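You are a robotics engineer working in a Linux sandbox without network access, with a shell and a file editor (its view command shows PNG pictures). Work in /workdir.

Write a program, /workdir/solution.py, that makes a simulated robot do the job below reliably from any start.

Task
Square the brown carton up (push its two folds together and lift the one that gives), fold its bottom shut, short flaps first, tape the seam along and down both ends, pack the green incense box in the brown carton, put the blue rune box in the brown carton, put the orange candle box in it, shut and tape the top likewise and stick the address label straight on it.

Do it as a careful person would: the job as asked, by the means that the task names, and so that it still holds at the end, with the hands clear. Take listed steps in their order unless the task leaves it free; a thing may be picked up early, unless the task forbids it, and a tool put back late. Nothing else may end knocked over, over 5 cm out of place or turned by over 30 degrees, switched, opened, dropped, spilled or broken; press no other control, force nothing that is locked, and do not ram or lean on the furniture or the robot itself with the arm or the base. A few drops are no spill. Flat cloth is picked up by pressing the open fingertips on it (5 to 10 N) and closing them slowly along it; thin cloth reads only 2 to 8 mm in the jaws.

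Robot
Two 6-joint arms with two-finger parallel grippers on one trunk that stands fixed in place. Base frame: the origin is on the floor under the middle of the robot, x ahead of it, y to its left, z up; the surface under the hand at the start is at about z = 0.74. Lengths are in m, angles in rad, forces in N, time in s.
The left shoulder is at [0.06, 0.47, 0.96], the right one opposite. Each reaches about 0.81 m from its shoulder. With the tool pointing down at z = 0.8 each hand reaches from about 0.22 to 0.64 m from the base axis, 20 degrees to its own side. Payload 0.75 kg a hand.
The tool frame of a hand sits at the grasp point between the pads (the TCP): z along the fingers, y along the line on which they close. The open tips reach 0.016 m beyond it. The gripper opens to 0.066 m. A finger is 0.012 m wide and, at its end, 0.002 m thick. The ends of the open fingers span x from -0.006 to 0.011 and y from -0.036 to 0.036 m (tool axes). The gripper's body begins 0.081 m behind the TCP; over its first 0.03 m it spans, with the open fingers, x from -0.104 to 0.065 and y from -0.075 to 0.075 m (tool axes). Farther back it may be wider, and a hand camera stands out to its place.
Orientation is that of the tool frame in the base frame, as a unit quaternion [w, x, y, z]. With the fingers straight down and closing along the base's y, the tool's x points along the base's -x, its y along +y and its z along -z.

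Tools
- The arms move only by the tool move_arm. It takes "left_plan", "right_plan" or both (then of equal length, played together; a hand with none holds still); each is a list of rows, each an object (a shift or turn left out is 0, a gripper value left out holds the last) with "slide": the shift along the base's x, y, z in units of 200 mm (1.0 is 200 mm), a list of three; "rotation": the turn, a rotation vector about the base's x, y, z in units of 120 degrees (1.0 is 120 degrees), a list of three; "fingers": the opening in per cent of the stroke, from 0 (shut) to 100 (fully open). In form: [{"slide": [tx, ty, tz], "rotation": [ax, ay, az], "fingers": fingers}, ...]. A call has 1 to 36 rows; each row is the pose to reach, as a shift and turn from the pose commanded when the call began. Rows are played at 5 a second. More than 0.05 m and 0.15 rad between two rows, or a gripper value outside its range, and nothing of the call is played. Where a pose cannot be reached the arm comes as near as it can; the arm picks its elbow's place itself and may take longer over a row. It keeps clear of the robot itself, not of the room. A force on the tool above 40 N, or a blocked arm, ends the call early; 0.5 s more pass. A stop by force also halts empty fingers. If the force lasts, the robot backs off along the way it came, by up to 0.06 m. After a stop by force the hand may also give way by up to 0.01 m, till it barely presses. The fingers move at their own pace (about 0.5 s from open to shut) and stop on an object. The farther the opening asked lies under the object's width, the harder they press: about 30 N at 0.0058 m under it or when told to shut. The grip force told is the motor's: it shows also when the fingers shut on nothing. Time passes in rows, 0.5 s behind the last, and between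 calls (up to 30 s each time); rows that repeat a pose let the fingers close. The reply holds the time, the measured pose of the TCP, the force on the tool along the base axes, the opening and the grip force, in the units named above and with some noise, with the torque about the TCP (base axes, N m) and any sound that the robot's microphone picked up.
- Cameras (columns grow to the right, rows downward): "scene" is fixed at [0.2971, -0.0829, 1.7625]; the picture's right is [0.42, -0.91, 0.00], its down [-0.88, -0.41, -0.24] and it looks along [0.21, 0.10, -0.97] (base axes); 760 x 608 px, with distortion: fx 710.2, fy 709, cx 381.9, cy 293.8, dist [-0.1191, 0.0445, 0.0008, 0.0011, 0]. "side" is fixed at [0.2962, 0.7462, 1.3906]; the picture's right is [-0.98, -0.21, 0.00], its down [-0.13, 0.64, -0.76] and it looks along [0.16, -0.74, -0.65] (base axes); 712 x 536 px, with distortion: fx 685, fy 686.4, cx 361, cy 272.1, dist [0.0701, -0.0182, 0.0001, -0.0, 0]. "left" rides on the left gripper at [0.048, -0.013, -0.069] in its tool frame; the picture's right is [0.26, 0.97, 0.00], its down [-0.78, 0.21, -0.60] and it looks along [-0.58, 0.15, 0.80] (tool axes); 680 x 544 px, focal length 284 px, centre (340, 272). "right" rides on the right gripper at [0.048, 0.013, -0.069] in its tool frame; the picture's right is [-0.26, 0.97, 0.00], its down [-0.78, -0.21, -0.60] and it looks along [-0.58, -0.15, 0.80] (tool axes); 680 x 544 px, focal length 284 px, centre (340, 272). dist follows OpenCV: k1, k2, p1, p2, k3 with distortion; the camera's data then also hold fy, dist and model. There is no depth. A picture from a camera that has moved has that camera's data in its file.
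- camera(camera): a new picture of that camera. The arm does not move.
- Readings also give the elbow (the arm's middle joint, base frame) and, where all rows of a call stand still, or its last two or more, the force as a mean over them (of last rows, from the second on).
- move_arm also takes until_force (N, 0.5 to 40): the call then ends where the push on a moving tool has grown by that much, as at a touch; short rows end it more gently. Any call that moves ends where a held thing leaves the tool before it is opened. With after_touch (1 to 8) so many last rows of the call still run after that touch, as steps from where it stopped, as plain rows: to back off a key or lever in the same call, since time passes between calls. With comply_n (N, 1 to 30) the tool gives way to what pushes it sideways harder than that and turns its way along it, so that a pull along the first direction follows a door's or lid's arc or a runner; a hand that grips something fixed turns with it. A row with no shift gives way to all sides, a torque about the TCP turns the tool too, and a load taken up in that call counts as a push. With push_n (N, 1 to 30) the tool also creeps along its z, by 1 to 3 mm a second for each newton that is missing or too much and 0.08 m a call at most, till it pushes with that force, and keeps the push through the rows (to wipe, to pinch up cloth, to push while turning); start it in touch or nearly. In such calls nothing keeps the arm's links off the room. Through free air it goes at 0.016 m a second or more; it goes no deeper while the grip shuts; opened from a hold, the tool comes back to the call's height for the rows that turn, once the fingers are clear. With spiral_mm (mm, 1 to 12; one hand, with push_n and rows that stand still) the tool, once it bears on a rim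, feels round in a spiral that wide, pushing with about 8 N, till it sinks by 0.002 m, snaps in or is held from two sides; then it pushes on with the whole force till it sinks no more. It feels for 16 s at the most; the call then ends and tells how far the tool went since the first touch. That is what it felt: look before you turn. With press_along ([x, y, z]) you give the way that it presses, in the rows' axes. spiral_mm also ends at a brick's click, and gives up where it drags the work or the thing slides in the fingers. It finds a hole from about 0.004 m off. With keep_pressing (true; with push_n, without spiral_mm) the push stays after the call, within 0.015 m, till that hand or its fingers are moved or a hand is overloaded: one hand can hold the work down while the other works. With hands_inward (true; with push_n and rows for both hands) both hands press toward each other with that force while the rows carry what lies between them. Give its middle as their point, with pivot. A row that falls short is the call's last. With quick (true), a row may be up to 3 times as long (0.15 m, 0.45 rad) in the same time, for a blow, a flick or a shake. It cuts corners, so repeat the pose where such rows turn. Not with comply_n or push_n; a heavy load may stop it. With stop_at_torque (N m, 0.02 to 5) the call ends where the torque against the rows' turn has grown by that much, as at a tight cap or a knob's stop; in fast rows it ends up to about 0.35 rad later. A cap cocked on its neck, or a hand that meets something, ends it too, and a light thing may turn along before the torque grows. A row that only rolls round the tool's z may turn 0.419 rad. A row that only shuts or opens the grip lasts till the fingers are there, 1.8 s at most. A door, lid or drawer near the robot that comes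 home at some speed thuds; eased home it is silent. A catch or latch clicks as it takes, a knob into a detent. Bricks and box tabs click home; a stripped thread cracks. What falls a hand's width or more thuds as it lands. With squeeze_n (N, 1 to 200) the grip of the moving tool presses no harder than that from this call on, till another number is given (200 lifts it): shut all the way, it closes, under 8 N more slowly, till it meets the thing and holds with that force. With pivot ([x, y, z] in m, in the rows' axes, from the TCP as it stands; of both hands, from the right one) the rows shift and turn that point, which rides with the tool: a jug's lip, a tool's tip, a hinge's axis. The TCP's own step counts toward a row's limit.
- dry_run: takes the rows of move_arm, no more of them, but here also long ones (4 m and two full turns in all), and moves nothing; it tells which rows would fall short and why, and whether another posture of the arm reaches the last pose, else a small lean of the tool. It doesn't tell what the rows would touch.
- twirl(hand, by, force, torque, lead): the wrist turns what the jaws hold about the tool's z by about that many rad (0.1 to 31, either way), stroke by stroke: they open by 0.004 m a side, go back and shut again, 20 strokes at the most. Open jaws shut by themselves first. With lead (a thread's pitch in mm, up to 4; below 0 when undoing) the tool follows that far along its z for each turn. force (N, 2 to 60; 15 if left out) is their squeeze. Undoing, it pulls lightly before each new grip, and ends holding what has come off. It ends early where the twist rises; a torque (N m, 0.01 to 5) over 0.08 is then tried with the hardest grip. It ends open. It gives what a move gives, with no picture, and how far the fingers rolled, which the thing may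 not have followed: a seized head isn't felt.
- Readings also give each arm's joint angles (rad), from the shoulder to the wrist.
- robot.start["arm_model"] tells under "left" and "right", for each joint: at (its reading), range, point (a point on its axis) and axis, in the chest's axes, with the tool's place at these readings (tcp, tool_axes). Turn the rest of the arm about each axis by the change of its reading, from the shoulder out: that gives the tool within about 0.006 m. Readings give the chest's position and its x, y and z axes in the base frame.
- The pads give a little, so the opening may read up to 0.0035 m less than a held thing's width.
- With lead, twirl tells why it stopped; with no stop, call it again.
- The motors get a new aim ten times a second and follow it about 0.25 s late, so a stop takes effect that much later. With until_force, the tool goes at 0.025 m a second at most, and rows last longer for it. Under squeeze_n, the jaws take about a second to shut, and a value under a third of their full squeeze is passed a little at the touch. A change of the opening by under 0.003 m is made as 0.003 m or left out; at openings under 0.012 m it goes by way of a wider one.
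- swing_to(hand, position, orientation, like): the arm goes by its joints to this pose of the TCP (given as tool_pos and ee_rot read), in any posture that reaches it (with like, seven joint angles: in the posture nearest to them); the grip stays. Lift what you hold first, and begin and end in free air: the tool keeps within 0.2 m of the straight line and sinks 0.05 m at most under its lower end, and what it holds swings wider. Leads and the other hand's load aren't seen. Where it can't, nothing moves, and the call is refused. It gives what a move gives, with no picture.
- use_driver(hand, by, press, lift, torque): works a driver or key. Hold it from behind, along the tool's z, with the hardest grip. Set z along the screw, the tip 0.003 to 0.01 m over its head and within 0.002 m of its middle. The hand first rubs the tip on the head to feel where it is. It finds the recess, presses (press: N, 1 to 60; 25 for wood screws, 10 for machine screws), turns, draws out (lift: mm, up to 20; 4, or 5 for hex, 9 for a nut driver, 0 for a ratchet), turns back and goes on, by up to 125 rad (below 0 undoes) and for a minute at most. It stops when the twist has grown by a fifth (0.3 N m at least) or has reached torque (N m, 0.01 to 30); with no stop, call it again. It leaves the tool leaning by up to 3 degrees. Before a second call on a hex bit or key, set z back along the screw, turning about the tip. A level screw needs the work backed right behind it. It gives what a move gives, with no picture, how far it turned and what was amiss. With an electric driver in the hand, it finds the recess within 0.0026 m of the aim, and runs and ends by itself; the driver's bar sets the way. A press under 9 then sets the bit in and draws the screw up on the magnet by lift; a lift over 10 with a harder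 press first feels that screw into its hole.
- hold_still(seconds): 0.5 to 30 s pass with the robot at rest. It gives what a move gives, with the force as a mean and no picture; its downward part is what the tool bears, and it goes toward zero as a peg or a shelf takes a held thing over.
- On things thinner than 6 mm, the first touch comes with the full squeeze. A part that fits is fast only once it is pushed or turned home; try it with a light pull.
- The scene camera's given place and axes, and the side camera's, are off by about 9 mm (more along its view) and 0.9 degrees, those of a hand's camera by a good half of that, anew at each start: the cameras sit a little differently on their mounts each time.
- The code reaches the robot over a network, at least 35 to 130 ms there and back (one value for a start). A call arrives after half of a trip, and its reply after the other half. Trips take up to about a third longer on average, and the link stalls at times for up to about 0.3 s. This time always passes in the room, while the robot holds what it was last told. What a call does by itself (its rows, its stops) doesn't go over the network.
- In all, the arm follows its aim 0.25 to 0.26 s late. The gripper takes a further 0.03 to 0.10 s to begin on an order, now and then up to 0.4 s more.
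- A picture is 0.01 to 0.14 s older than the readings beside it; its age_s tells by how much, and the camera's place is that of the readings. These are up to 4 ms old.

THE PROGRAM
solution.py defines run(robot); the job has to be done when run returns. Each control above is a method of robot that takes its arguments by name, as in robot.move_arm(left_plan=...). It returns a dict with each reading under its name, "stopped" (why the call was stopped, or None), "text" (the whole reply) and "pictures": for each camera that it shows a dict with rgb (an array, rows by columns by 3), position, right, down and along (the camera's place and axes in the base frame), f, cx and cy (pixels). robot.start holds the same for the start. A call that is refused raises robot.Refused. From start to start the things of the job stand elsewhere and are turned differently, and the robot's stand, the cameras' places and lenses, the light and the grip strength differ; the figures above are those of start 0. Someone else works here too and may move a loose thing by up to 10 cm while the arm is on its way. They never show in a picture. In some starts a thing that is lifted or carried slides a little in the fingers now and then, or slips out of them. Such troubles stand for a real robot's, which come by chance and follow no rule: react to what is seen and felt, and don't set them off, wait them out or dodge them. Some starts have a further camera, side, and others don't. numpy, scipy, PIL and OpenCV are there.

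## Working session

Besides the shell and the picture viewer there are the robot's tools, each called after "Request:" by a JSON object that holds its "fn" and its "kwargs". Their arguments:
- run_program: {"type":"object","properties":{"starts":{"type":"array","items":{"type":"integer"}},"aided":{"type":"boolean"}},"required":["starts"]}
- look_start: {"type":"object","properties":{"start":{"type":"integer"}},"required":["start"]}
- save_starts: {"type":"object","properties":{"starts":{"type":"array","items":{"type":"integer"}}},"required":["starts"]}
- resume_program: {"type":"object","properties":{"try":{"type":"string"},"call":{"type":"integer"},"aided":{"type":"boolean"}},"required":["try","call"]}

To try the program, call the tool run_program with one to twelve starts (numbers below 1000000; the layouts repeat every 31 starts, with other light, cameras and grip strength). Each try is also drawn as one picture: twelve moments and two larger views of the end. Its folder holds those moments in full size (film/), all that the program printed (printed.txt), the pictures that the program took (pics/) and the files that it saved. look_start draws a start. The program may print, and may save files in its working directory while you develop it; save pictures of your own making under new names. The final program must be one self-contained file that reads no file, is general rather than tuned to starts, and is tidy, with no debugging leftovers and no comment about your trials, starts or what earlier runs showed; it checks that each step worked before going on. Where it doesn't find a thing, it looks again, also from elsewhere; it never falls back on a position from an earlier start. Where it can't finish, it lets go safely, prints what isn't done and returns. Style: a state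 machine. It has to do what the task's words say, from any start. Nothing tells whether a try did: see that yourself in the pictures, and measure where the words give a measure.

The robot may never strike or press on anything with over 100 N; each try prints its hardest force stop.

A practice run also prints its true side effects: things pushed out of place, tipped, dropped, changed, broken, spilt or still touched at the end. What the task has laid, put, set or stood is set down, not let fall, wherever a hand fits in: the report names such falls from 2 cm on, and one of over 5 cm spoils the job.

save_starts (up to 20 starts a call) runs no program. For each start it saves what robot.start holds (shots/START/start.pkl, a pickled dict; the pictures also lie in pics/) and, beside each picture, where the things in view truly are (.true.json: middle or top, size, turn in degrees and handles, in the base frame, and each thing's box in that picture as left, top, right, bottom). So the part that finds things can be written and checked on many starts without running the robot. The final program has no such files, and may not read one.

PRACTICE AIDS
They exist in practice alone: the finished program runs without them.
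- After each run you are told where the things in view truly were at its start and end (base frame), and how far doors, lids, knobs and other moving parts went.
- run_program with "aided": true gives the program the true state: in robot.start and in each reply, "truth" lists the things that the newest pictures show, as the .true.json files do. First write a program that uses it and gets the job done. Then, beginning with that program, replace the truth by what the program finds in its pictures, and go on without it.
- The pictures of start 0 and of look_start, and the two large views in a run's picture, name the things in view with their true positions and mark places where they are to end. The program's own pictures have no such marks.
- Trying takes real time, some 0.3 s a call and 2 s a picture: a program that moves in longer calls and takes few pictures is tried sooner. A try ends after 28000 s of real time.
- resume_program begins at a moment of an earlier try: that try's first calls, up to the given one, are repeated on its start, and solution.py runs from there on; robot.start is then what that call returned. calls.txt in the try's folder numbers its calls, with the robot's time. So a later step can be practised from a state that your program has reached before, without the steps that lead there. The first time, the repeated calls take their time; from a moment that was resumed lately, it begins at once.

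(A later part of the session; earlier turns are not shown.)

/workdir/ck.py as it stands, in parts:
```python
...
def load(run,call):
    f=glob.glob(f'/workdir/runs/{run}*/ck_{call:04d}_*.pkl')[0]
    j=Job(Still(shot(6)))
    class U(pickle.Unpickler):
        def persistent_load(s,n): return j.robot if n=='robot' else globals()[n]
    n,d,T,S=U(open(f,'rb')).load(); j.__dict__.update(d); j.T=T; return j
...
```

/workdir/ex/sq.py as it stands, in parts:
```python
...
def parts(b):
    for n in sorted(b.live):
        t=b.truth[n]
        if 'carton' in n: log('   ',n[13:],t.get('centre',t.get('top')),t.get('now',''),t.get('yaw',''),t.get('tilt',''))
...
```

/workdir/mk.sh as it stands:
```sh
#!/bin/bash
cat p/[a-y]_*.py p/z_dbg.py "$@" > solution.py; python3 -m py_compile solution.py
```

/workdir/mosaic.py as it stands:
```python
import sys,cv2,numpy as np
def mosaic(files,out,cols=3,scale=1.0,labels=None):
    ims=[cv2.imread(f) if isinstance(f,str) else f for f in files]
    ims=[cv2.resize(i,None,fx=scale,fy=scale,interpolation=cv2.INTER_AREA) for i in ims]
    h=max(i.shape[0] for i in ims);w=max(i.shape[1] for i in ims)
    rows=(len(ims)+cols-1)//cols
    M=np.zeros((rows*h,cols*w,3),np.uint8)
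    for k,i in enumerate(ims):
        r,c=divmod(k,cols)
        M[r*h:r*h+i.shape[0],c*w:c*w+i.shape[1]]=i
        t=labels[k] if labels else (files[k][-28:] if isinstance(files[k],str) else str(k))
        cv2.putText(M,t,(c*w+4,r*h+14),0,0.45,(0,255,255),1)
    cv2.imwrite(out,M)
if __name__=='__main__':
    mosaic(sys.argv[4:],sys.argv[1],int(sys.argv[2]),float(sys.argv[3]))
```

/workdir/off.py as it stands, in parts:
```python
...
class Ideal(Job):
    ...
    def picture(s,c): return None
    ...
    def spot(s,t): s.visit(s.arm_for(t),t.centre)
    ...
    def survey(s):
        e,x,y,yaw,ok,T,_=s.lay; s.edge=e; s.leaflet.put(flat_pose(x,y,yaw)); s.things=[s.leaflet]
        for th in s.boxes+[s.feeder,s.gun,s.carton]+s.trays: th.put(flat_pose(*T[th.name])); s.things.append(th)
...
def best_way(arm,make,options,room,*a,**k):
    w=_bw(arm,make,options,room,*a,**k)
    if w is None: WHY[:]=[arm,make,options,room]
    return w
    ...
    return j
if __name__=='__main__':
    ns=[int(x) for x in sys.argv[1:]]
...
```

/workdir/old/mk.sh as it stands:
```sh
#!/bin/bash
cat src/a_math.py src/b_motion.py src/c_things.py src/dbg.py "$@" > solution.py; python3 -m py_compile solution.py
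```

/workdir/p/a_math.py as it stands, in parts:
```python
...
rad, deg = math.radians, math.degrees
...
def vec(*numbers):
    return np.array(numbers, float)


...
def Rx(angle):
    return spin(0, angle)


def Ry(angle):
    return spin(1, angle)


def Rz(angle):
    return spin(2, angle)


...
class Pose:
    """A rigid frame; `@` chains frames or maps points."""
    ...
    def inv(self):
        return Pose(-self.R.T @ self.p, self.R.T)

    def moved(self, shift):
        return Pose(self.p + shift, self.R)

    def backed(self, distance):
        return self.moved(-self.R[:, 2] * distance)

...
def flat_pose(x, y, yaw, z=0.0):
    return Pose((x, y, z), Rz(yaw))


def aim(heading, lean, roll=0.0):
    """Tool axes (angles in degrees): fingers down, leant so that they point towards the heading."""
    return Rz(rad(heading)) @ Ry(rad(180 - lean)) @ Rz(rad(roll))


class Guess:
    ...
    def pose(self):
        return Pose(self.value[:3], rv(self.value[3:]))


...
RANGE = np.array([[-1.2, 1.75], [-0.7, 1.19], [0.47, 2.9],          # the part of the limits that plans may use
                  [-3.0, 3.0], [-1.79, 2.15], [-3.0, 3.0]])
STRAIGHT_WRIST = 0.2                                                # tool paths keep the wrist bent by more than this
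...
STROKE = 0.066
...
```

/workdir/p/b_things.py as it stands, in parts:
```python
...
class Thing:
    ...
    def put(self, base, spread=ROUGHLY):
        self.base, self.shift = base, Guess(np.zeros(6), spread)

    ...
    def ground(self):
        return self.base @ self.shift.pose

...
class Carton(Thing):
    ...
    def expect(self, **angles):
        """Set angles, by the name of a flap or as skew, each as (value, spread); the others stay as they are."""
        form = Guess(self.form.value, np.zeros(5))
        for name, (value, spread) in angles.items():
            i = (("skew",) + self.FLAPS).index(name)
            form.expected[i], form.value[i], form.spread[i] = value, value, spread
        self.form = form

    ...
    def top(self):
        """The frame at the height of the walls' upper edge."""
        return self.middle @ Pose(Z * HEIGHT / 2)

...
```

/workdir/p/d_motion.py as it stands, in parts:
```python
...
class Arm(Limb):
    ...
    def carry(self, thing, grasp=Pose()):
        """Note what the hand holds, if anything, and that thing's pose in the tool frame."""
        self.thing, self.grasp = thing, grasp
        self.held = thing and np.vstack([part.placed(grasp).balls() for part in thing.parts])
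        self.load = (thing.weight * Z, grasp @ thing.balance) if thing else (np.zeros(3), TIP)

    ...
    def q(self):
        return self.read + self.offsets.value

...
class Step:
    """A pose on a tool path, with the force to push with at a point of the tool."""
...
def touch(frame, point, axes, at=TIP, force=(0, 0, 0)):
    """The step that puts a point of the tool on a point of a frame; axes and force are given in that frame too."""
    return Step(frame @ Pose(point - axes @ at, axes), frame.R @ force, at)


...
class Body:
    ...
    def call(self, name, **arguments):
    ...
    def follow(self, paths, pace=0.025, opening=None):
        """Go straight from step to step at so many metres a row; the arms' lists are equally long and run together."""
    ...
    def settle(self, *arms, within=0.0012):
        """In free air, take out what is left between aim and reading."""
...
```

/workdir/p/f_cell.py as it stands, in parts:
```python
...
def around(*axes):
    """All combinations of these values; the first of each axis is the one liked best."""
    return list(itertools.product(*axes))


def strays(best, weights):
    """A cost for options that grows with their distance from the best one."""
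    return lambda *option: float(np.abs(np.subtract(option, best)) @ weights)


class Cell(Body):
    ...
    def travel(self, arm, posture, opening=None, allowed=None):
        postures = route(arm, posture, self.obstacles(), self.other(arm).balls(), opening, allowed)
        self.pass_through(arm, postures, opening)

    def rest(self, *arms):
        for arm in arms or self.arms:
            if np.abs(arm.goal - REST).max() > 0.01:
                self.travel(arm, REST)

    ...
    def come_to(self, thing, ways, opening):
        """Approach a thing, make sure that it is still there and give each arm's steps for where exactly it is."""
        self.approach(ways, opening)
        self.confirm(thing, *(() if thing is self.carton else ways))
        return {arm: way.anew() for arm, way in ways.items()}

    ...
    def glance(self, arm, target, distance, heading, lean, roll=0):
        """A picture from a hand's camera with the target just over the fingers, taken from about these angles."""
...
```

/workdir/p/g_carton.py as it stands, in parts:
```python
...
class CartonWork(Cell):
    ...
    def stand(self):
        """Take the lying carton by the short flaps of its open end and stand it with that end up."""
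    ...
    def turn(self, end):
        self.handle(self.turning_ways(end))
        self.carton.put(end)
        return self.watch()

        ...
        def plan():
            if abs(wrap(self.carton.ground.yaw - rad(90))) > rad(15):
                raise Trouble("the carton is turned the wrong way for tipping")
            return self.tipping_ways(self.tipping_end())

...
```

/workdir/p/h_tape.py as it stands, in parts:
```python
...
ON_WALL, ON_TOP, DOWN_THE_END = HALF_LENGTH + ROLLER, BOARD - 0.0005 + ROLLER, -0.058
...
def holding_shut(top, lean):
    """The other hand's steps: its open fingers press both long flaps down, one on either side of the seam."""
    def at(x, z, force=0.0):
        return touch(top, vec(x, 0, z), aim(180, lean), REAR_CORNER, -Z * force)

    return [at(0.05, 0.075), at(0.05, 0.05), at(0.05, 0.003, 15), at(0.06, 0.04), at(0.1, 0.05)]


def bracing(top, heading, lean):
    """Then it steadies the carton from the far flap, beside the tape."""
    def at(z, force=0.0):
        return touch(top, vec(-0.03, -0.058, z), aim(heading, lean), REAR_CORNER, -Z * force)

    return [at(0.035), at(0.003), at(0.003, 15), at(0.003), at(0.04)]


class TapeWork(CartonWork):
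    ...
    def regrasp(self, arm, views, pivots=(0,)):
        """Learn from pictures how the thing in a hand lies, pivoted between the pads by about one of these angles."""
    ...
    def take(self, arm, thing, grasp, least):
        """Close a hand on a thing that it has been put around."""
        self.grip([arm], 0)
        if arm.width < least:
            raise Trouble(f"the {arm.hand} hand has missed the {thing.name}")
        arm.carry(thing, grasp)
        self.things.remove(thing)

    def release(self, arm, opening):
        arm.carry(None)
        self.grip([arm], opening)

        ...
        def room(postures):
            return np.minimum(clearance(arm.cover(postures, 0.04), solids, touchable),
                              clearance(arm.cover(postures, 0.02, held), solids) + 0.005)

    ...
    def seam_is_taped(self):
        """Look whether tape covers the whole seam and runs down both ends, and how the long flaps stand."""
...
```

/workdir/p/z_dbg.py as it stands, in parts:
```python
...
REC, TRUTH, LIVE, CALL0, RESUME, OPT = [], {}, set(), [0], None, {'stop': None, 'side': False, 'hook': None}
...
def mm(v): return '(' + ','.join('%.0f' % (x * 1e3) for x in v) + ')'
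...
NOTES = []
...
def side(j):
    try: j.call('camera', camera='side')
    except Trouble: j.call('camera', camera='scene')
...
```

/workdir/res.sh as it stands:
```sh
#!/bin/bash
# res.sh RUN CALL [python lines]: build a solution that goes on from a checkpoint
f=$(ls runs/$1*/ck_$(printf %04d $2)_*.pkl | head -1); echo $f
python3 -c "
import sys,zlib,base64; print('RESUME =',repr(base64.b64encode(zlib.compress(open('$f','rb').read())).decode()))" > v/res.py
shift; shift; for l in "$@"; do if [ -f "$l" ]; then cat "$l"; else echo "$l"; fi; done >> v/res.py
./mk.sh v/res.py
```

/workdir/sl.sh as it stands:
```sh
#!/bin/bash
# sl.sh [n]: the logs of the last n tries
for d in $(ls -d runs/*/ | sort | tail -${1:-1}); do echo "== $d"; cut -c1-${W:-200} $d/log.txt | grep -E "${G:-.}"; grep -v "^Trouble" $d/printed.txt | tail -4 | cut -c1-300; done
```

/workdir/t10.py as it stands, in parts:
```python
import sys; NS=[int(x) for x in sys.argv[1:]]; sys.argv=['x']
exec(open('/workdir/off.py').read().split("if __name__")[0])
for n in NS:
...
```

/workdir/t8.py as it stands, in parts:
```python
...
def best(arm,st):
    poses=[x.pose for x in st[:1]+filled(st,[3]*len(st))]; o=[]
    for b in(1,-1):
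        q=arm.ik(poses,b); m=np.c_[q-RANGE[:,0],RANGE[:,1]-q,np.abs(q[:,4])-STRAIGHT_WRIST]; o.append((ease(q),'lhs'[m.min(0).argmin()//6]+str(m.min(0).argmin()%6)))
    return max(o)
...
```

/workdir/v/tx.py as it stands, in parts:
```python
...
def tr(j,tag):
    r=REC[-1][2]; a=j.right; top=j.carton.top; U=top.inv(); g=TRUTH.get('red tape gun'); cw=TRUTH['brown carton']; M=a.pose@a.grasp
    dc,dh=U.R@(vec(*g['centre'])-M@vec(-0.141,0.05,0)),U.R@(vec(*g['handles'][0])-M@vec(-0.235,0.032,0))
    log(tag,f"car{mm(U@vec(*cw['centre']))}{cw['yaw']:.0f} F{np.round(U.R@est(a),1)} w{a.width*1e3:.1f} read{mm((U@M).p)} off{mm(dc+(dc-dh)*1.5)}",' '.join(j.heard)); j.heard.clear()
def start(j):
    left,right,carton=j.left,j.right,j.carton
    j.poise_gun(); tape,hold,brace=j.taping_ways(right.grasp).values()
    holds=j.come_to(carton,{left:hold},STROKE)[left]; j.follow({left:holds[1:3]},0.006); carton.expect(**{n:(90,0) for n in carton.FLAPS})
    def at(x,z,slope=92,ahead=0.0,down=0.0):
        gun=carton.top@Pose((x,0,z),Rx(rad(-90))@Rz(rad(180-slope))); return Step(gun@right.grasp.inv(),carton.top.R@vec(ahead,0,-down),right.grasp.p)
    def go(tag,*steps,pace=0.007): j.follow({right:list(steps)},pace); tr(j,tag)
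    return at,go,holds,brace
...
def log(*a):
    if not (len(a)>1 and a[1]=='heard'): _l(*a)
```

```bash
cd /workdir; cat > v/ty.py <<'E'
PIN=vec(0.003,0,-0.024)
def ggrip(lean,roll,px): return touch(Pose(),vec(px,0.032,-0.0245+0.04*math.cos(rad(min(abs(lean),20)))),aim(0,lean,roll),PIN).pose
def tlean(j):
    g=TRUTH['red tape gun']; a=j.right; d=a.pose.R.T@(vec(*g['centre'])-vec(*g['handles'][0])); h=a.pose.inv()@(vec(*g['handles'][0])+vec(0,0.007,0))
    return f"lean{deg(math.atan2(d[2],abs(d[0]))):.0f} h{mm(h)} w{a.width*1e3:.1f} tilt{g['tilt']} live{'red tape gun' in LIVE}"
def pivoted(G,angle):
    p=G@PIN; return Pose(p,Ry(-rad(angle)))@Pose(-p)@G
def trial(j,ROLL,HANG,PX,L0):
    arm,gun,left,carton=j.right,j.gun,j.left,j.carton
    j.spot(gun)
    def make(lean):
        G=ggrip(lean,ROLL,PX); toe=vec(0.01,0,-0.029); steps=[]
        for a in np.linspace(0,HANG-lean,5): steps.append(Step(gun.pose@Pose(toe,Ry(rad(a)))@Pose(-toe)@pivoted(G,a)))
        return [steps[0].backed(0.055)]+steps+[steps[-1].moved(Z*0.04),steps[-1].moved(Z*0.08)]
    way=j.plan(arm,make,around((L0,L0-10,L0-20)),strays(L0,[0.01]),moving=[gun],touching=j.trays,opening=0.04); log('way',way.option,way.ease)
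    steps=j.come_to(gun,{arm:way},0.04)[arm]; j.follow({arm:[steps[1].backed(0.014)]},0.015); j.settle(arm); j.follow({arm:[steps[1].moved(-Z*0.001)]},0.004)
    G=ggrip(*way.option,ROLL,PX); j.gun_home=gun.pose; j.take(arm,gun,G.inv(),0.012); j.picture(j.scene); log('grip',tlean(j))
    arm.load=(Z*4.5,PIN)
    for s in steps[2:-2]: j.follow({arm:[s]},0.008); log('arc',tlean(j))
    arm.carry(gun,pivoted(G,HANG-way.option[0]).inv())
    for s in steps[-2:]: j.follow({arm:[s]},0.008); log('lift',tlean(j))
    j.picture(arm.camera); side(j)
    g=TRUTH['red tape gun']; d=arm.pose.R.T@(vec(*g['centre'])-vec(*g['handles'][0])); lean=deg(math.atan2(d[2],abs(d[0]))); arm.carry(gun,pivoted(G,lean-way.option[0]).inv())
    def at(x,z,slope=92,ahead=0.0,down=0.0):
        return Step(carton.top@Pose((x,0,z),Rx(rad(-90))@Rz(rad(180-slope)))@arm.grasp.inv(),carton.top.R@vec(ahead,0,-down),arm.grasp.p)
    def go(tag,*steps,pace=0.007): j.follow({arm:list(steps)},pace); tr(j,tag)
    S,low=95,45; held,arm.held=arm.held,None
    w=j.plan(arm,lambda:[at(-ON_WALL-0.025,0.025,S),at(-ON_WALL,-0.058,S),at(-0.1,0.02),at(0,0.015,80),at(0.13,0.015,low),at(ON_WALL,-0.05,low)],[()],moving=[carton]); arm.held=held; log('tape way',w.ease,w.room)
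    j.travel(arm,w.postures[0]); j.settle(arm); roll=arm.pose@arm.grasp@gun.parts[1].pose.p
    views=j.glance(left,roll,0.27,deg(carton.ground.yaw)-215,55)+[j.picture(j.scene)]; log('poised',tlean(j)); j.regrasp(arm,views,np.r_[-12:13:3]); log(*NOTES)
    hold=j.plan(left,lambda lean:holding_shut(carton.top,lean),around((50,58,42)),strays(50,[0.004]),moving=[carton],opening=STROKE)
    holds=j.come_to(carton,{left:hold},STROKE)[left]; j.follow({left:holds[1:3]},0.006); carton.expect(**{n:(90,0) for n in carton.FLAPS}); j.heard.clear()
    go('low',at(-ON_WALL-0.025,0.025,S),at(-ON_WALL-0.02,-0.05,S),pace=0.015); j.settle(arm)
    for f in (0,1.5,3,4.5,6,8,10): go(f'push{f}',at(-ON_WALL,-0.05,S,f))
    for z in (-0.035,-0.018,0): go(f'climb{z}',at(-ON_WALL,z,S,7))
    go('up',at(-ON_WALL,0.002,S,4),at(-ON_WALL,0.008,S,1.5),at(-ON_WALL,0.022,S),at(-0.119,0.028),at(-0.106,0.028))
    go('land',at(-0.103,ON_TOP),at(-0.103,ON_TOP,92,0,8)); go('top',at(-0.09,ON_TOP,92,0,10),at(-0.03,ON_TOP,92,0,10))
    j.follow({left:holds[3:]},opening=0)
    brace=j.plan(left,lambda *o:[s.moved(-carton.top.R@X*0.04) if not s.force.any() else Step(s.pose.moved(-carton.top.R@X*0.04),s.force,s.at) for s in bracing(carton.top,*o)],around((135,150,120),(58,50,66)),strays((135,58),(0.003,0.004)),moving=[carton])
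    go('top',at(0.02,ON_TOP,75,0,10)); j.travel(left,brace.postures[0],0); j.follow({left:brace.steps[1:3]},0.008); tr(j,'brace')
    go('top',at(0.108,ON_TOP,low+5,0,8)); go('edge',at(0.118,ON_TOP,low,0,2),at(0.132,0.014,low),at(0.139,0.002,low),at(0.136,-0.006,low))
    for f in (0,2,4,6,8): go(f'push{f}',at(ON_WALL,-0.008,low,-f))
    for z in (-0.02,-0.035,-0.05): go(f'desc{z}',at(ON_WALL,z,low,-7))
    go('ease',at(ON_WALL,-0.05,low,0)); go('out',at(ON_WALL+0.04,-0.03,60)); go('up',at(ON_WALL+0.045,0.06,70)); log(tlean(j))
    j.follow({left:brace.steps[3:]},0.01); j.rest(left)
    j.travel(arm,way.postures[-1]); j.follow({arm:[steps[-2],steps[-3].moved(Z*0.01)]}); log('over',tlean(j)); arm.load=(Z*3,PIN)
    for s in steps[-3:0:-1]: j.follow({arm:[s]},0.008); log('arc',tlean(j))
    j.release(arm,0.04); j.follow({arm:steps[:1]}); j.things.append(gun); j.rest(arm); j.seam_is_taped(); log(*NOTES,TRUTH['red tape gun']['centre'],j.gun_home@vec(-0.141,0.05,0))
E
./res.sh 074_start42 493 v/tx.py v/ty.py "OPT['hook']=lambda j: trial(j,0,37,-0.191,20)"
```

```text
runs/074_start42/ck_0493_TAKE_GUN.pkl
```

Request:
{"fn": "resume_program", "kwargs": {"try": "074_start42", "call": 493, "aided": true}}

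```text
start 42: the program ran to its end; ended at 880 s after 22 calls; force stops 0; side effects: order gun is still touched; picture: runs/076_start42/film.png
truly, at the start (base frame, m): brown carton middle [0.492, 0.033, 0.742], turned -91.0 degrees; green incense box middle [0.415, 0.285, 0.762], turned -87.0 degrees; brown carton inside top [0.447, 0.034, 0.818], turned -91.0 degrees; blue rune box middle [0.485, -0.582, 0.765], turned 2.0 degrees; orange candle box middle [0.458, -0.484, 0.774], turned 13.0 degrees; address label middle [0.55, 0.285, 0.824], turned -90.0 degrees; brown carton left bottom flap middle [0.407, 0.07, 0.748], turned to 0.0 degrees (shut 90.0, open 0.0); brown carton front bottom flap middle [0.403, 0.035, 0.742], turned to 0.0 degrees (shut 90.0, open 0.0); brown carton left wall middle [0.492, 0.069, 0.748], turned to 2.0 degrees (shut 90.0, open 0.0); order board middle [0.515, 0.285, 0.744], turned -90.0 degrees; brown carton left top flap middle [0.577, 0.068, 0.748], turned to 0.0 degrees (shut 90.0, open 0.0); label feeder middle [0.576, 0.285, 0.786], turned -90.0 degrees; brown carton back bottom flap middle [0.401, -0.115, 0.751], turned to 0.0 degrees (shut 90.0, open 0.0); brown carton front top flap middle [0.58, 0.032, 0.742], turned to 0.0 degrees (shut 90.0, open 0.0); brown carton back wall middle [0.49, -0.116, 0.751], turned to 178.0 degrees (shut 90.0, open 0.0); brown carton back top flap middle [0.579, -0.118, 0.751], turned to 0.0 degrees (shut 90.0, open 0.0)
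truly, at the end (base frame, m): brown carton middle [0.47, 0.004, 0.792], turned -30.0 degrees; brown carton inside top [0.431, -0.062, 0.748], turned -30.0 degrees; blue rune box middle [0.485, -0.063, 0.763], turned 149.0 degrees; orange candle box middle [0.406, -0.019, 0.772], turned -122.0 degrees; address label middle [0.55, 0.285, 0.824], turned -90.0 degrees; red tape gun middle [0.587, -0.382, 0.953], turned 107.0 degrees; tape gun board middle [0.54, -0.454, 0.744], turned 7.0 degrees; brown carton front top flap middle [0.455, -0.022, 0.866], turned to 52.5 degrees (shut 90.0, open 0.0); brown carton left top flap middle [0.371, -0.025, 0.84], turned to 88.6 degrees (shut 90.0, open 0.0); brown carton left wall middle [0.337, -0.007, 0.792], turned to 88.0 degrees (shut 90.0, open 0.0); brown carton back top flap middle [0.411, -0.107, 0.869], turned to 47.1 degrees (shut 90.0, open 0.0); brown carton right top flap middle [0.496, -0.102, 0.84], turned to 88.4 degrees (shut 90.0, open 0.0); brown carton front bottom flap middle [0.451, -0.029, 0.742], turned to 90.0 degrees (shut 90.0, open 0.0); order board middle [0.515, 0.285, 0.744], turned -90.0 degrees; label feeder middle [0.576, 0.285, 0.786], turned -90.0 degrees; brown carton right wall middle [0.53, -0.12, 0.792], turned to 88.0 degrees (shut 90.0, open 0.0)
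truly, parts that move: brown carton left bottom flap turns from 90 (shut) to 0 (open) degrees: 0 at the start, 0 to 89.9 on the way, 89.7 at the end; brown carton front bottom flap turns from 90 (shut) to 0 (open) degrees: 0 at the start, 0 to 90.2 on the way, 90 at the end; brown carton left wall turns from 90 (shut) to 0 (open) degrees: 2 at the start, 2 to 88 on the way, 88 at the end; brown carton left top flap turns from 90 (shut) to 0 (open) degrees: 0 at the start, -41 to 90 on the way, 88.6 at the end; brown carton back bottom flap turns from 90 (shut) to 0 (open) degrees: 0 at the start, 0 to 90.2 on the way, 90 at the end; brown carton front top flap turns from 90 (shut) to 0 (open) degrees: 0 at the start, -61 to 90.3 on the way, 52.5 at the end; brown carton back wall turns from 90 (shut) to 0 (open) degrees: 178 at the start, 92 to 178 on the way, 92 at the end; brown carton back top flap turns from 90 (shut) to 0 (open) degrees: 0 at the start, -40.1 to 90.3 on the way, 47.1 at the end
```

```bash
cd /workdir; ./sl.sh 1
```

```text
== runs/076_start42/
way (0,) 0.12285860951174699
grip lean-0 h(50,4,-8) w19.8 tilt0 liveTrue
arc lean9 h(47,5,-15) w19.5 tilt9 liveTrue
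arc lean19 h(44,5,-23) w19.5 tilt18 liveTrue
arc lean20 h(42,5,-24) w19.5 tilt20 liveTrue
arc lean20 h(43,4,-25) w19.5 tilt20 liveTrue
lift lean20 h(43,3,-25) w19.5 tilt20 liveTrue
lift lean20 h(43,3,-25) w19.5 tilt20 liveTrue
Traceback (most recent call last):
  File "solution.py", line 2402, in run
    try: (OPT['hook'] or Job.run)(j)
         ~~~~~~~~~~~~~~~~~~~~~~~~^^^
  File "solution.py", line 2475, in <lambda>
    OPT['hook']=lambda j: trial(j,0,37,-0.191,20)
                          ~~~~~^^^^^^^^^^^^^^^^^^
  File "solution.py", line 2454, in trial
    w=j.plan(arm,lambda:[at(-ON_WALL-0.025,0.025,S),at(-ON_WALL,-0.058,S),at(-0.1,0.02),at(0,0.015,80),at(0.13,0.015,low),at(ON_WALL,-0.05,low)],[()],moving=[carton]); arm.held=held; log('tape way',w.
  File "solution.py", line 1156, in plan
    raise NoWay(f"the {arm.hand} arm has no way to do this")
<run_path>.NoWay: the right arm has no way to do this
calls 515 cpu 1
```

```bash
cd /workdir; python3 mosaic.py v/m.png 2 0.9 $(ls runs/076_start42/pics/*.png | tail -2); ls runs/076_start42/pics/*.png | tail -2
```

```text
runs/076_start42/pics/565_right.png
runs/076_start42/pics/566_side.png
```

View /workdir/v/m.png

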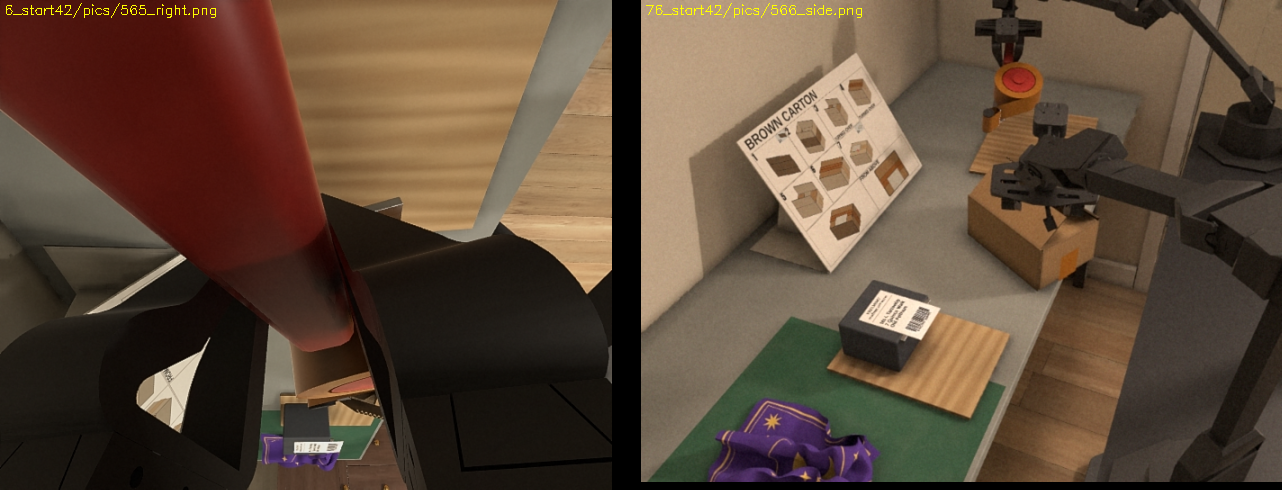

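```bash
cd /workdir; export OMP_NUM_THREADS=1 OPENBLAS_NUM_THREADS=1; ./mk.sh; cat > t17.py <<'E'
exec(open('/workdir/off.py').read().split("if __name__")[0])
j=Ideal(6); j.survey(); j.things.remove(j.gun); c=j.carton; c.expect(skew=(90,0),**{n:(90,0) for n in c.FLAPS}); arm=j.right
PIN=vec(0.003,0,-0.008)
def G(lean,roll): return touch(Pose(),vec(-0.188,0.032,0),aim(0,lean,roll),PIN).pose
def path(top,grasp,low,S):
    def at(x,z,s): return Step(top@Pose((x,0,z),Rx(rad(-90))@Rz(rad(180-s)))@grasp.inv())
    return [at(-0.15,0.025,S),at(-0.146,-0.05,S),at(-0.115,-0.05,S),at(-0.115,0,S),at(-0.12,0.028,S),at(-0.1,0.015,90),at(0,0.015,88),at(0.054,0.015,50+low/2),at(0.108,0.015,low+12),at(0.139,0.002,low),at(0.115,-0.05,low),at(0.166,-0.05,68),at(0.17,0.05,70)]
for roll in (180,0):
  for lean in (-5,20,35,55):
    g=G(lean,roll).inv(); arm.carry(j.gun,g); out=[]
    for h in (130,140,150,160,170):
        row=[]
        for shut in (False,True):
            c.bottom_shut=shut; c.stand(); best=None
            for low in (10,18,25,32,40,50,60):
                for x,y in around((0.435,0.46),(-0.06,-0.03,-0.09,0)):
                    c.put(flat_pose(x,y,rad(h)))
                    w=best_way(arm,lambda:path(c.top,g,low,95),[()],j.room(arm,0.02,moving=[c]))
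                    if w and w.ease>0.05 and (not best or w.ease>best[1]): best=(low,w.ease,x,y)
                if best: break
            row.append('%d/%.2f/%.0f,%.0f'%(best[0],best[1],best[2]*100,best[3]*100) if best else '-')
        out.append(f'h{h}: '+' '.join(row))
    print(roll,lean,' | '.join(out))
E
time python3 t17.py
```

```text
180 -5 h130: 10/0.30/46,-9 25/0.33/46,-9 | h140: 10/0.28/46,-9 32/0.35/46,-9 | h150: 10/0.29/46,-9 32/0.38/46,-9 | h160: 10/0.33/46,-9 32/0.37/44,-9 | h170: 10/0.33/44,-9 32/0.23/44,-9
180 20 h130: - - | h140: - - | h150: - - | h160: - - | h170: - -
180 35 h130: 25/0.09/44,-9 25/0.12/46,-9 | h140: 10/0.13/46,-6 25/0.17/46,-3 | h150: 10/0.07/46,-9 25/0.14/46,0 | h160: - - | h170: - -
180 55 h130: - 60/0.19/44,-9 | h140: 25/0.08/44,-9 25/0.17/46,-9 | h150: - 25/0.06/44,-9 | h160: - - | h170: - -
0 -5 h130: - - | h140: - - | h150: - - | h160: 50/0.05/46,-9 60/0.06/46,-9 | h170: 25/0.08/44,-9 32/0.11/46,-9
0 20 h130: - - | h140: - - | h150: - - | h160: - - | h170: - -
0 35 h130: - - | h140: - - | h150: - - | h160: - - | h170: - -
0 55 h130: - - | h140: - - | h150: - - | h160: - - | h170: - -
real	0m7.215s
user	0m5.298s
sys	0m0.117s
```

```bash
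cd /workdir; python3 - <<'E'
s=open('v/ty.py').read()
s=s.replace("PIN=vec(0.003,0,-0.024)","PIN=vec(0.003,0,-0.004)")
s=s.replace("vec(px,0.032,-0.0245+0.04*math.cos(rad(min(abs(lean),20))))","vec(px,0.032,-0.002)")
s=s.replace("    j.spot(gun)\n","    j.turn(flat_pose(0.455,-0.06,rad(140))); j.spot(gun)\n")
s=s.replace("S,low=95,45","S,low=95,35")
s=s.replace("around((L0,L0-10,L0-20))","around((L0,L0-10,L0-20,L0-30,L0-40))")
s=s.replace("    j.picture(arm.camera); side(j)\n","""    side(j)
    w=j.plan(arm,lambda h:[Step(Pose((0.47,-0.35,1.0),aim(h,45,180)))],around((60,30,90,0)),moving=[]); j.travel(arm,w.postures[0]); j.picture(j.scene); log('level',tlean(j)); j.call('hold_still',seconds=4); j.picture(j.scene); log('level',tlean(j)); side(j)
""")
open('v/ty.py','w').write(s)
E
./res.sh 074_start42 493 v/tx.py v/ty.py "OPT['hook']=lambda j: trial(j,180,55,-0.188,30)"
```

```text
runs/074_start42/ck_0493_TAKE_GUN.pkl
```

Request:
{"fn": "resume_program", "kwargs": {"try": "074_start42", "call": 493, "aided": true}}

```text
start 42: the program ran to its end; ended at 1039 s after 116 calls; force stops 0; side effects: order carton back is still touched; picture: runs/077_start42/film.png
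truly, at the start (base frame, m): brown carton middle [0.492, 0.033, 0.742], turned -91.0 degrees; green incense box middle [0.415, 0.285, 0.762], turned -87.0 degrees; brown carton inside top [0.447, 0.034, 0.818], turned -91.0 degrees; blue rune box middle [0.485, -0.582, 0.765], turned 2.0 degrees; orange candle box middle [0.458, -0.484, 0.774], turned 13.0 degrees; address label middle [0.55, 0.285, 0.824], turned -90.0 degrees; brown carton left bottom flap middle [0.407, 0.07, 0.748], turned to 0.0 degrees (shut 90.0, open 0.0); brown carton front bottom flap middle [0.403, 0.035, 0.742], turned to 0.0 degrees (shut 90.0, open 0.0); brown carton left wall middle [0.492, 0.069, 0.748], turned to 2.0 degrees (shut 90.0, open 0.0); order board middle [0.515, 0.285, 0.744], turned -90.0 degrees; brown carton left top flap middle [0.577, 0.068, 0.748], turned to 0.0 degrees (shut 90.0, open 0.0); label feeder middle [0.576, 0.285, 0.786], turned -90.0 degrees; brown carton back bottom flap middle [0.401, -0.115, 0.751], turned to 0.0 degrees (shut 90.0, open 0.0); brown carton front top flap middle [0.58, 0.032, 0.742], turned to 0.0 degrees (shut 90.0, open 0.0); brown carton back wall middle [0.49, -0.116, 0.751], turned to 178.0 degrees (shut 90.0, open 0.0); brown carton back top flap middle [0.579, -0.118, 0.751], turned to 0.0 degrees (shut 90.0, open 0.0)
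truly, at the end (base frame, m): brown carton middle [0.365, 0.129, 0.805], turned -53.0 degrees; brown carton inside top [0.327, 0.081, 0.741], turned -53.0 degrees; address label middle [0.55, 0.285, 0.824], turned -90.0 degrees; brown carton front top flap middle [0.318, 0.105, 0.841], turned to 89.2 degrees (shut 90.0, open 0.0); brown carton right top flap middle [0.335, 0.021, 0.844], turned to 89.7 degrees (shut 90.0, open 0.0); red tape gun middle [0.601, -0.429, 0.778], turned 108.0 degrees; brown carton left top flap middle [0.251, 0.137, 0.808], turned to 89.7 degrees (shut 90.0, open 0.0); brown carton back top flap middle [0.266, 0.053, 0.819], turned to 89.3 degrees (shut 90.0, open 0.0); brown carton right wall middle [0.376, -0.008, 0.81], turned to 87.9 degrees (shut 90.0, open 0.0); brown carton front bottom flap middle [0.357, 0.105, 0.747], turned to 89.9 degrees (shut 90.0, open 0.0); brown carton right bottom flap middle [0.372, 0.021, 0.757], turned to 89.7 degrees (shut 90.0, open 0.0); tape gun board middle [0.54, -0.454, 0.744], turned 7.0 degrees; brown carton left wall middle [0.247, 0.166, 0.755], turned to 87.9 degrees (shut 90.0, open 0.0); brown carton back wall middle [0.258, 0.028, 0.76], turned to 92.1 degrees (shut 90.0, open 0.0); brown carton back bottom flap middle [0.305, 0.052, 0.725], turned to 89.9 degrees (shut 90.0, open 0.0); label feeder middle [0.576, 0.285, 0.786], turned -90.0 degrees
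truly, parts that move: brown carton left bottom flap turns from 90 (shut) to 0 (open) degrees: 0 at the start, 0 to 0 on the way, 0 at the end; brown carton front bottom flap turns from 90 (shut) to 0 (open) degrees: 0 at the start, 0 to 90 on the way, 89.9 at the end; brown carton left wall turns from 90 (shut) to 0 (open) degrees: 2 at the start, 2 to 88 on the way, 87.9 at the end; brown carton left top flap turns from 90 (shut) to 0 (open) degrees: 0 at the start, 0 to 90 on the way, 89.7 at the end; brown carton back bottom flap turns from 90 (shut) to 0 (open) degrees: 0 at the start, 0 to 89.9 on the way, 89.9 at the end; brown carton front top flap turns from 90 (shut) to 0 (open) degrees: 0 at the start, 0 to 90.3 on the way, 89.2 at the end; brown carton back wall turns from 90 (shut) to 0 (open) degrees: 178 at the start, 92 to 178 on the way, 92.1 at the end; brown carton back top flap turns from 90 (shut) to 0 (open) degrees: 0 at the start, 0 to 90.3 on the way, 89.3 at the end
```

```bash
cd /workdir; ./sl.sh 1
```

```text
== runs/077_start42/
way (-10,) 0.00195166570137828
grip lean-10 h(-44,-5,1) w20.0 tilt0 liveTrue
arc lean6 h(-41,-4,-11) w20.0 tilt16 liveTrue
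arc lean24 h(-32,-4,-25) w19.8 tilt33 liveTrue
arc lean30 h(-27,-3,-30) w19.8 tilt39 liveTrue
arc lean31 h(-28,-2,-30) w19.8 tilt40 liveTrue
lift lean31 h(-27,-2,-31) w19.8 tilt40 liveTrue
lift lean30 h(-28,-2,-29) w19.8 tilt40 liveTrue
level lean32 h(-27,-1,-35) w19.5 tilt15 liveTrue
level lean32 h(-27,-1,-36) w19.5 tilt15 liveTrue
tape way 0.06719378426778333 0.04
poised lean32 h(-22,-7,-33) w19.5 tilt89 liveTrue
cf0.91 w0.84 cf0.96 rg0.58/-31(-3,-1,-1)
low car(-2,-72,-52)-39 F[-0.1 -0.5  4. ] w19.5 read(-148,1,-50) off(1,9,2) 
push0 car(-2,-72,-52)-39 F[ 0.4 -0.1  1.5] w19.5 read(-129,1,-53) off(0,10,-0) 
push1.5 car(-2,-72,-52)-39 F[2.2 1.  1.3] w19.5 read(-129,1,-53) off(-2,9,0) 
push3 car(-2,-72,-52)-39 F[ 3.4  3.  -2.6] w19.8 read(-122,-1,-52) off(-7,8,3) 
push4.5 car(-2,-72,-52)-39 F[ 4.1  1.4 -0.4] w19.8 read(-120,-1,-52) off(-10,9,2) 
push6 car(-2,-72,-52)-39 F[ 5.8  2.8 -1.6] w20.0 read(-119,-2,-51) off(-11,8,3) rip
push8 car(-2,-72,-52)-39 F[ 6.5  2.  -2.1] w20.8 read(-110,-4,-50) off(-18,8,4) 
push10 car(-2,-72,-52)-39 F[ 7.5  4.2 -0.5] w22.1 read(-102,-6,-49) off(-29,7,3) 
climb-0.035 car(-2,-72,-52)-39 F[ 2.7 -2.6 -2.7] w22.6 read(-98,-4,-37) off(-32,7,5) snap, rip
climb-0.018 car(-2,-72,-52)-39 F[ 2.6 -2.9 -2.3] w22.6 read(-98,-3,-22) off(-33,8,3) rip
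climb0 car(-2,-72,-52)-39 F[ 2.8 -1.6 -3.6] w22.6 read(-98,-5,-1) off(-33,8,5) rip
up car(-2,-72,-52)-39 F[-0.3  0.7  0.7] w19.8 read(-103,-0,24) off(-11,3,1) 
land car(-2,-72,-52)-39 F[ 2.5  4.8 -5.9] w19.8 read(-114,3,10) off(-9,2,-0) rip
top car(-2,-72,-52)-39 F[ 6.8 -3.5 -9.3] w25.0 read(-81,15,-2) off(-45,0,13) rip
top car(110,-87,-52)-53 F[1.8 0.8 3. ] w19.2 read(12,13,-4) off(-6,6,-3) 
brace car(110,-87,-52)-53 F[1.8 0.7 1.9] w19.2 read(12,13,-5) off(-6,8,-3) 
top car(184,-89,-39)-55 F[ 4.5 -2.2 -3.6] w19.2 read(88,8,5) off(-9,10,1) snap
edge car(186,-91,-39)-54 F[ 1.4 -2.7 -7.5] w20.0 read(122,-5,17) off(-10,27,12) 
push0 car(186,-91,-39)-54 F[ 0.4 -4.1 -7.3] w20.3 read(117,-2,11) off(-10,30,14) 
push2 car(186,-91,-39)-54 F[-1.5 -0.6 -6. ] w20.3 read(116,-4,12) off(-10,32,14) 
push4 car(186,-91,-39)-54 F[-3.  -0.8 -6.7] w19.8 read(113,-5,15) off(-8,31,9) 
push6 car(185,-92,-39)-54 F[ 0.4  1.4 -1.8] w18.7 read(90,-3,10) off(-4,36,-0) 
push8 car(185,-92,-39)-54 F[ 0.3  2.5 -0.6] w18.7 read(82,-4,11) off(-3,35,-8) 
desc-0.02 car(185,-92,-39)-54 F[ 2.3  0.5 -3.6] w18.7 read(75,-5,2) off(-0,42,-3) 
desc-0.035 car(185,-92,-39)-54 F[ 2.3 -0.8 -6.3] w19.0 read(72,-7,-5) off(-1,48,3) 
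desc-0.05 car(185,-92,-39)-54 F[ 2.4 -1.3 -7.5] w20.0 read(71,-7,-16) off(-3,52,13) 
ease car(187,-92,-39)-53 F[ 7.8 -0.7 -4.6] w22.1 read(83,-5,-28) off(-8,51,29) 
out car(189,-93,-39)-53 F[ 6.1 -2.3 -3. ] w22.9 read(126,-3,-21) off(-24,55,32) 
up car(188,-94,-39)-53 F[ 0.8 -2.  -1.1] w18.5 read(166,1,55) off(7,63,-1) 
lean16 h(-22,-8,-23) w18.5 tilt74 liveTrue
over lean40 h(-9,-3,-33) w18.2 tilt49 liveTrue
arc lean40 h(-10,-3,-33) w18.2 tilt49 liveTrue
arc lean40 h(-9,-3,-32) w18.2 tilt49 liveTrue
arc lean27 h(-16,-5,-28) w18.2 tilt35 liveTrue
arc lean10 h(-23,-5,-19) w18.5 tilt19 liveTrue
arc lean-5 h(-26,-6,-12) w18.2 tilt6 liveTrue
Traceback (most recent call last):
  File "solution.py", line 2402, in run
    try: (OPT['hook'] or Job.run)(j)
         ~~~~~~~~~~~~~~~~~~~~~~~~^^^
  File "solution.py", line 2476, in <lambda>
    OPT['hook']=lambda j: trial(j,180,55,-0.188,30)
                          ~~~~~^^^^^^^^^^^^^^^^^^^^
  File "solution.py", line 2475, in trial
    j.release(arm,0.04); j.follow({arm:steps[:1]}); j.things.append(gun); j.rest(arm); j.seam_is_taped(); log(*NOTES,TRUTH['red tape gun']['centre'],j.gun_home@vec(-0.141,0.05,0))
                                                                                       ~~~~~~~~~~~~~~~^^
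  File "solution.py", line 2038, in seam_is_taped
    raise Trouble("the carton is not as expected")
<run_path>.Trouble: the carton is not as expected
calls 609 cpu 18
```

```bash
cd /workdir; ls runs/075_start42/pics/*.png | tail -8 | xargs -n1 basename | tr '\n' ' '; python3 - <<'E'
import cv2,glob,numpy as np
fs=sorted(glob.glob('runs/075_start42/pics/*.png'))[-4:]
def g(f,box,s): 
    im=cv2.imread(f)[box[1]:box[3],box[0]:box[2]]; im=cv2.resize(im,None,fx=s,fy=s,interpolation=cv2.INTER_CUBIC); return (255*(im/255.)**0.65).astype('u1')
L=[f for f in fs if 'left' in f][-1]; R=fs[-1]
a=g(L,(190,30,490,270),2); b=g(R,(190,30,490,270),2)
P=[f for f in sorted(glob.glob('runs/075_start42/pics/*_left.png'))]; c=g(P[-3],(190,30,490,270),2)
S=sorted(glob.glob('runs/077_start42/pics/*_right.png')); print(S[-5:]); d=g(S[-4],(100,0,580,384),1.25)
cv2.imwrite('v/m.png',np.vstack([np.hstack([a,b]),np.hstack([c,d])]))
E
```

```text
579_scene.png 584_left.png 585_right.png 586_scene.png 648_left.png 650_right.png 651_scene.png 653_right.png ['runs/077_start42/pics/564_right.png', 'runs/077_start42/pics/569_right.png', 'runs/077_start42/pics/602_right.png', 'runs/077_start42/pics/660_right.png', 'runs/077_start42/pics/663_right.png']
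```

View /workdir/v/m.png

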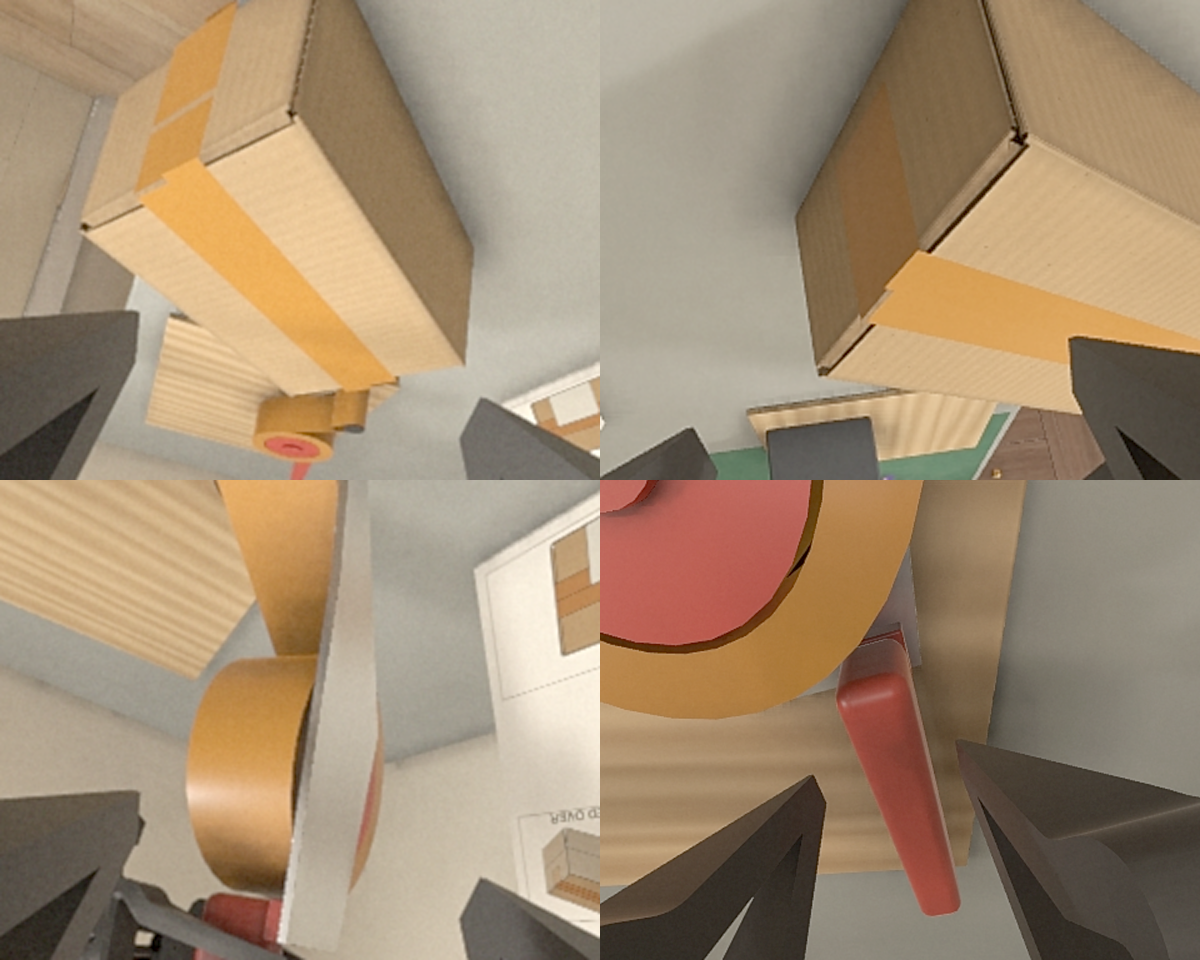

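```bash
cd /workdir; export OMP_NUM_THREADS=1 OPENBLAS_NUM_THREADS=1; python3 - <<'E'
import pickle,glob
for d in sorted(glob.glob('runs/0[67]*/rec.pkl')):
    try: rec=pickle.load(open(d,'rb'))[1]
    except Exception: continue
    f=[r[2]['right_finger_force'] for r in rec if 'right_finger_force' in r[2]]
    if f and max(f)>5: print(d.split('/')[1][9:],round(max(f)),end='; ')
E
cat > t17.py <<'E'
exec(open('/workdir/off.py').read().split("if __name__")[0])
j=Ideal(6); j.survey(); j.things.remove(j.gun); c=j.carton; c.expect(skew=(90,0),**{n:(90,0) for n in c.FLAPS}); arm=j.right
PIN=vec(0.003,0,-0.004)
def G(lean,roll): return touch(Pose(),vec(-0.19,0.032,0),aim(0,lean,roll),PIN).pose
def path(top,grasp,low,S):
    def at(x,z,s): return Step(top@Pose((x,0,z),Rx(rad(-90))@Rz(rad(180-s)))@grasp.inv())
    return [at(-0.15,0.02,S),at(-0.146,-0.045,S),at(-0.115,-0.045,S),at(-0.115,0,S),at(-0.12,0.026,85),at(-0.1,0.015,80),at(0,0.015,70),at(0.054,0.015,40+low/2),at(0.108,0.015,low+12),at(0.139,0.002,low),at(0.115,-0.045,low),at(0.166,-0.045,55),at(0.17,0.04,60)]
def lim(q):
    m=np.c_[q-RANGE[:,0],RANGE[:,1]-q,np.abs(q[:,4])-STRAIGHT_WRIST]; i,k=np.unravel_index(m.argmin(),m.shape); return f'{"lo hi st".split()[k//6]}{k%6}@{i/3:.0f}'
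for x,y,h in around((0.44,0.47),(-0.1,-0.06,-0.02),(125,135,145)):
    out=[]
    for shut in (False,True):
      for lean in (24,30,36,42,48,55):
        g=G(lean,180).inv(); arm.carry(j.gun,g); c.bottom_shut=shut; c.stand(); c.put(flat_pose(x,y,rad(h))); s='   -   '
        for low in (18,25,32,40,50):
            w=best_way(arm,lambda:path(c.top,g,low,95),[()],j.room(arm,0.02,moving=[c]))
            if w and w.ease>0.03: s='%d/%02d%s'%(low,w.ease*100,lim(w.postures)[:3].replace('lo','l').replace('hi','h').replace('st0','s ')); break
        out.append(s)
      out.append('|')
    print(x,'%5.2f'%y,h,*out)
E
echo; python3 t17.py
```

```text
0.44 -0.10 125 18/03s  32/12s  50/04l2    -       -       -    |    -       -    40/08s  50/19s     -       -    |
0.44 -0.10 135    -    18/13h0 18/12h0 18/12h0 25/03l2    -    |    -       -    25/11s  18/12h0 25/15h0 32/05l2 |
0.44 -0.10 145    -    18/07h0 18/06h0 18/06h0 18/06h0    -    |    -       -    25/08s  18/06h0 18/06h0 18/06h0 |
0.44 -0.06 125    -       -       -       -       -       -    |    -       -       -       -       -       -    |
0.44 -0.06 135 18/04s  18/13h0 25/07l2    -       -       -    |    -       -    25/14h1 32/11l2 50/17l2    -    |
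0.44 -0.06 145    -    18/08h0 18/07h0 18/06h0    -       -    |    -       -    25/09h0 18/06h0 18/06h0 18/07h0 |
0.44 -0.02 125    -       -       -       -       -       -    |    -       -       -       -       -       -    |
0.44 -0.02 135 25/07l2    -       -       -       -       -    |    -       -    50/18s     -       -       -    |
0.44 -0.02 145 18/05s  18/09h0 18/08h0 18/07h0    -       -    |    -       -    25/10h0 18/07h0 25/07l2    -    |
0.47 -0.10 125 18/04s  32/10l2    -       -       -       -    |    -       -    40/12s  50/16l2    -       -    |
0.47 -0.10 135 18/03s  18/18h0 18/18h0 18/17h0 25/04l2    -    |    -       -    25/13s  18/14h1 25/16h1 40/24l2 |
0.47 -0.10 145    -    18/13h0 18/12h0 18/09l2    -       -    |    -       -    25/09s  18/12h0 18/11h0    -    |
0.47 -0.06 125    -       -       -       -       -       -    |    -       -       -       -       -       -    |
0.47 -0.06 135 18/06s  18/18h0 25/07l2    -       -       -    |    -       -    25/14h1 32/10l2 50/10l2    -    |
0.47 -0.06 145    -    18/14h0 18/13h0    -       -       -    |    -       -    25/14s  18/12h0 18/12h0    -    |
0.47 -0.02 125    -       -       -       -       -       -    |    -       -       -       -       -       -    |
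0.47 -0.02 135 25/07l2    -       -       -       -       -    |    -    32/06s  50/14l2    -       -       -    |
0.47 -0.02 145 18/08s  18/14h0    -       -       -       -    |    -       -    25/15h0 18/10h1    -       -    |Traceback (most recent call last):
  File "<stdin>", line 5, in <module>
KeyError: 2
```

```bash
cd /workdir; python3 - <<'E'
import pickle,glob
S={}
for d in sorted(glob.glob('runs/0*/rec.pkl')):
    try: rec=pickle.load(open(d,'rb'))[1]; f=[(r[2]['right_finger_force'],r[2]['left_finger_force']) for r in rec if 'right_finger_force' in r[2]]
    except Exception: continue
    import numpy as np
    f=np.array(f).reshape(-1,2)
    for k in (0,1):
        g=f[:,k][f[:,k]>10]
        if len(g): S[d.split('/')[1][9:]+'RL'[k]]=round(float(np.median(g)))
print(S)
E
```

```text
{'6R': 33, '6L': 25, '33R': 33, '33L': 26, '42R': 26, '42L': 20, '62R': 32, '62L': 26}
```

```bash
cd /workdir; cat > v/x.py <<'E'
def hook(j):
    at,go,holds,brace=start(j); left,right=j.left,j.right; j.heard.clear()
    def quiet(*steps,pace=0.007):
        j.follow({right:list(steps)},pace); h=' '.join(j.heard); j.heard.clear(); return h.replace('rip','r').replace('snap','SNAP').replace(', ','')
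    for S in (95,120,138):
        log('slope',S); quiet(at(-ON_WALL-0.025,0.025,S),at(-ON_WALL-0.02,-0.048,S),pace=0.015); j.settle(right)
        for f in np.arange(0,10,1.0):
            j.follow({right:[at(-ON_WALL,-0.048,S,f)]},0.007); got=bool(j.heard)
            if got or f%2==0: tr(j,f'push{f}')
            if got: break
        log('climb',[quiet(at(-ON_WALL,z,S,f+0.5)) for z in np.arange(-0.042,0.001,0.006)]); tr(j,'top')
        go('off',at(-ON_WALL,0.001,S),at(-ON_WALL-0.004,0.012,S),at(-0.122,0.026,S),at(-0.098,0.026,92))
        go('land',at(-0.098,ON_TOP)); log('press',[quiet(at(-0.098,ON_TOP,92,0,f)) for f in (2,4,6,8,10)]); tr(j,'pressed')
        log('run',[quiet(at(x,ON_TOP,92,0,10)) for x in np.arange(-0.088,-0.03,0.01)])
        log('lift',[quiet(at(-0.038,z)) for z in np.arange(0.015,0.13,0.015)]); quiet(at(-ON_WALL-0.025,0.06,92),pace=0.02)
    j.follow({left:holds[3:]},opening=0); j.rest(left)
OPT['hook']=hook
E
./res.sh 074_start42 508 v/tx.py v/x.py
```

```text
runs/074_start42/ck_0508_TAPE.pkl
```

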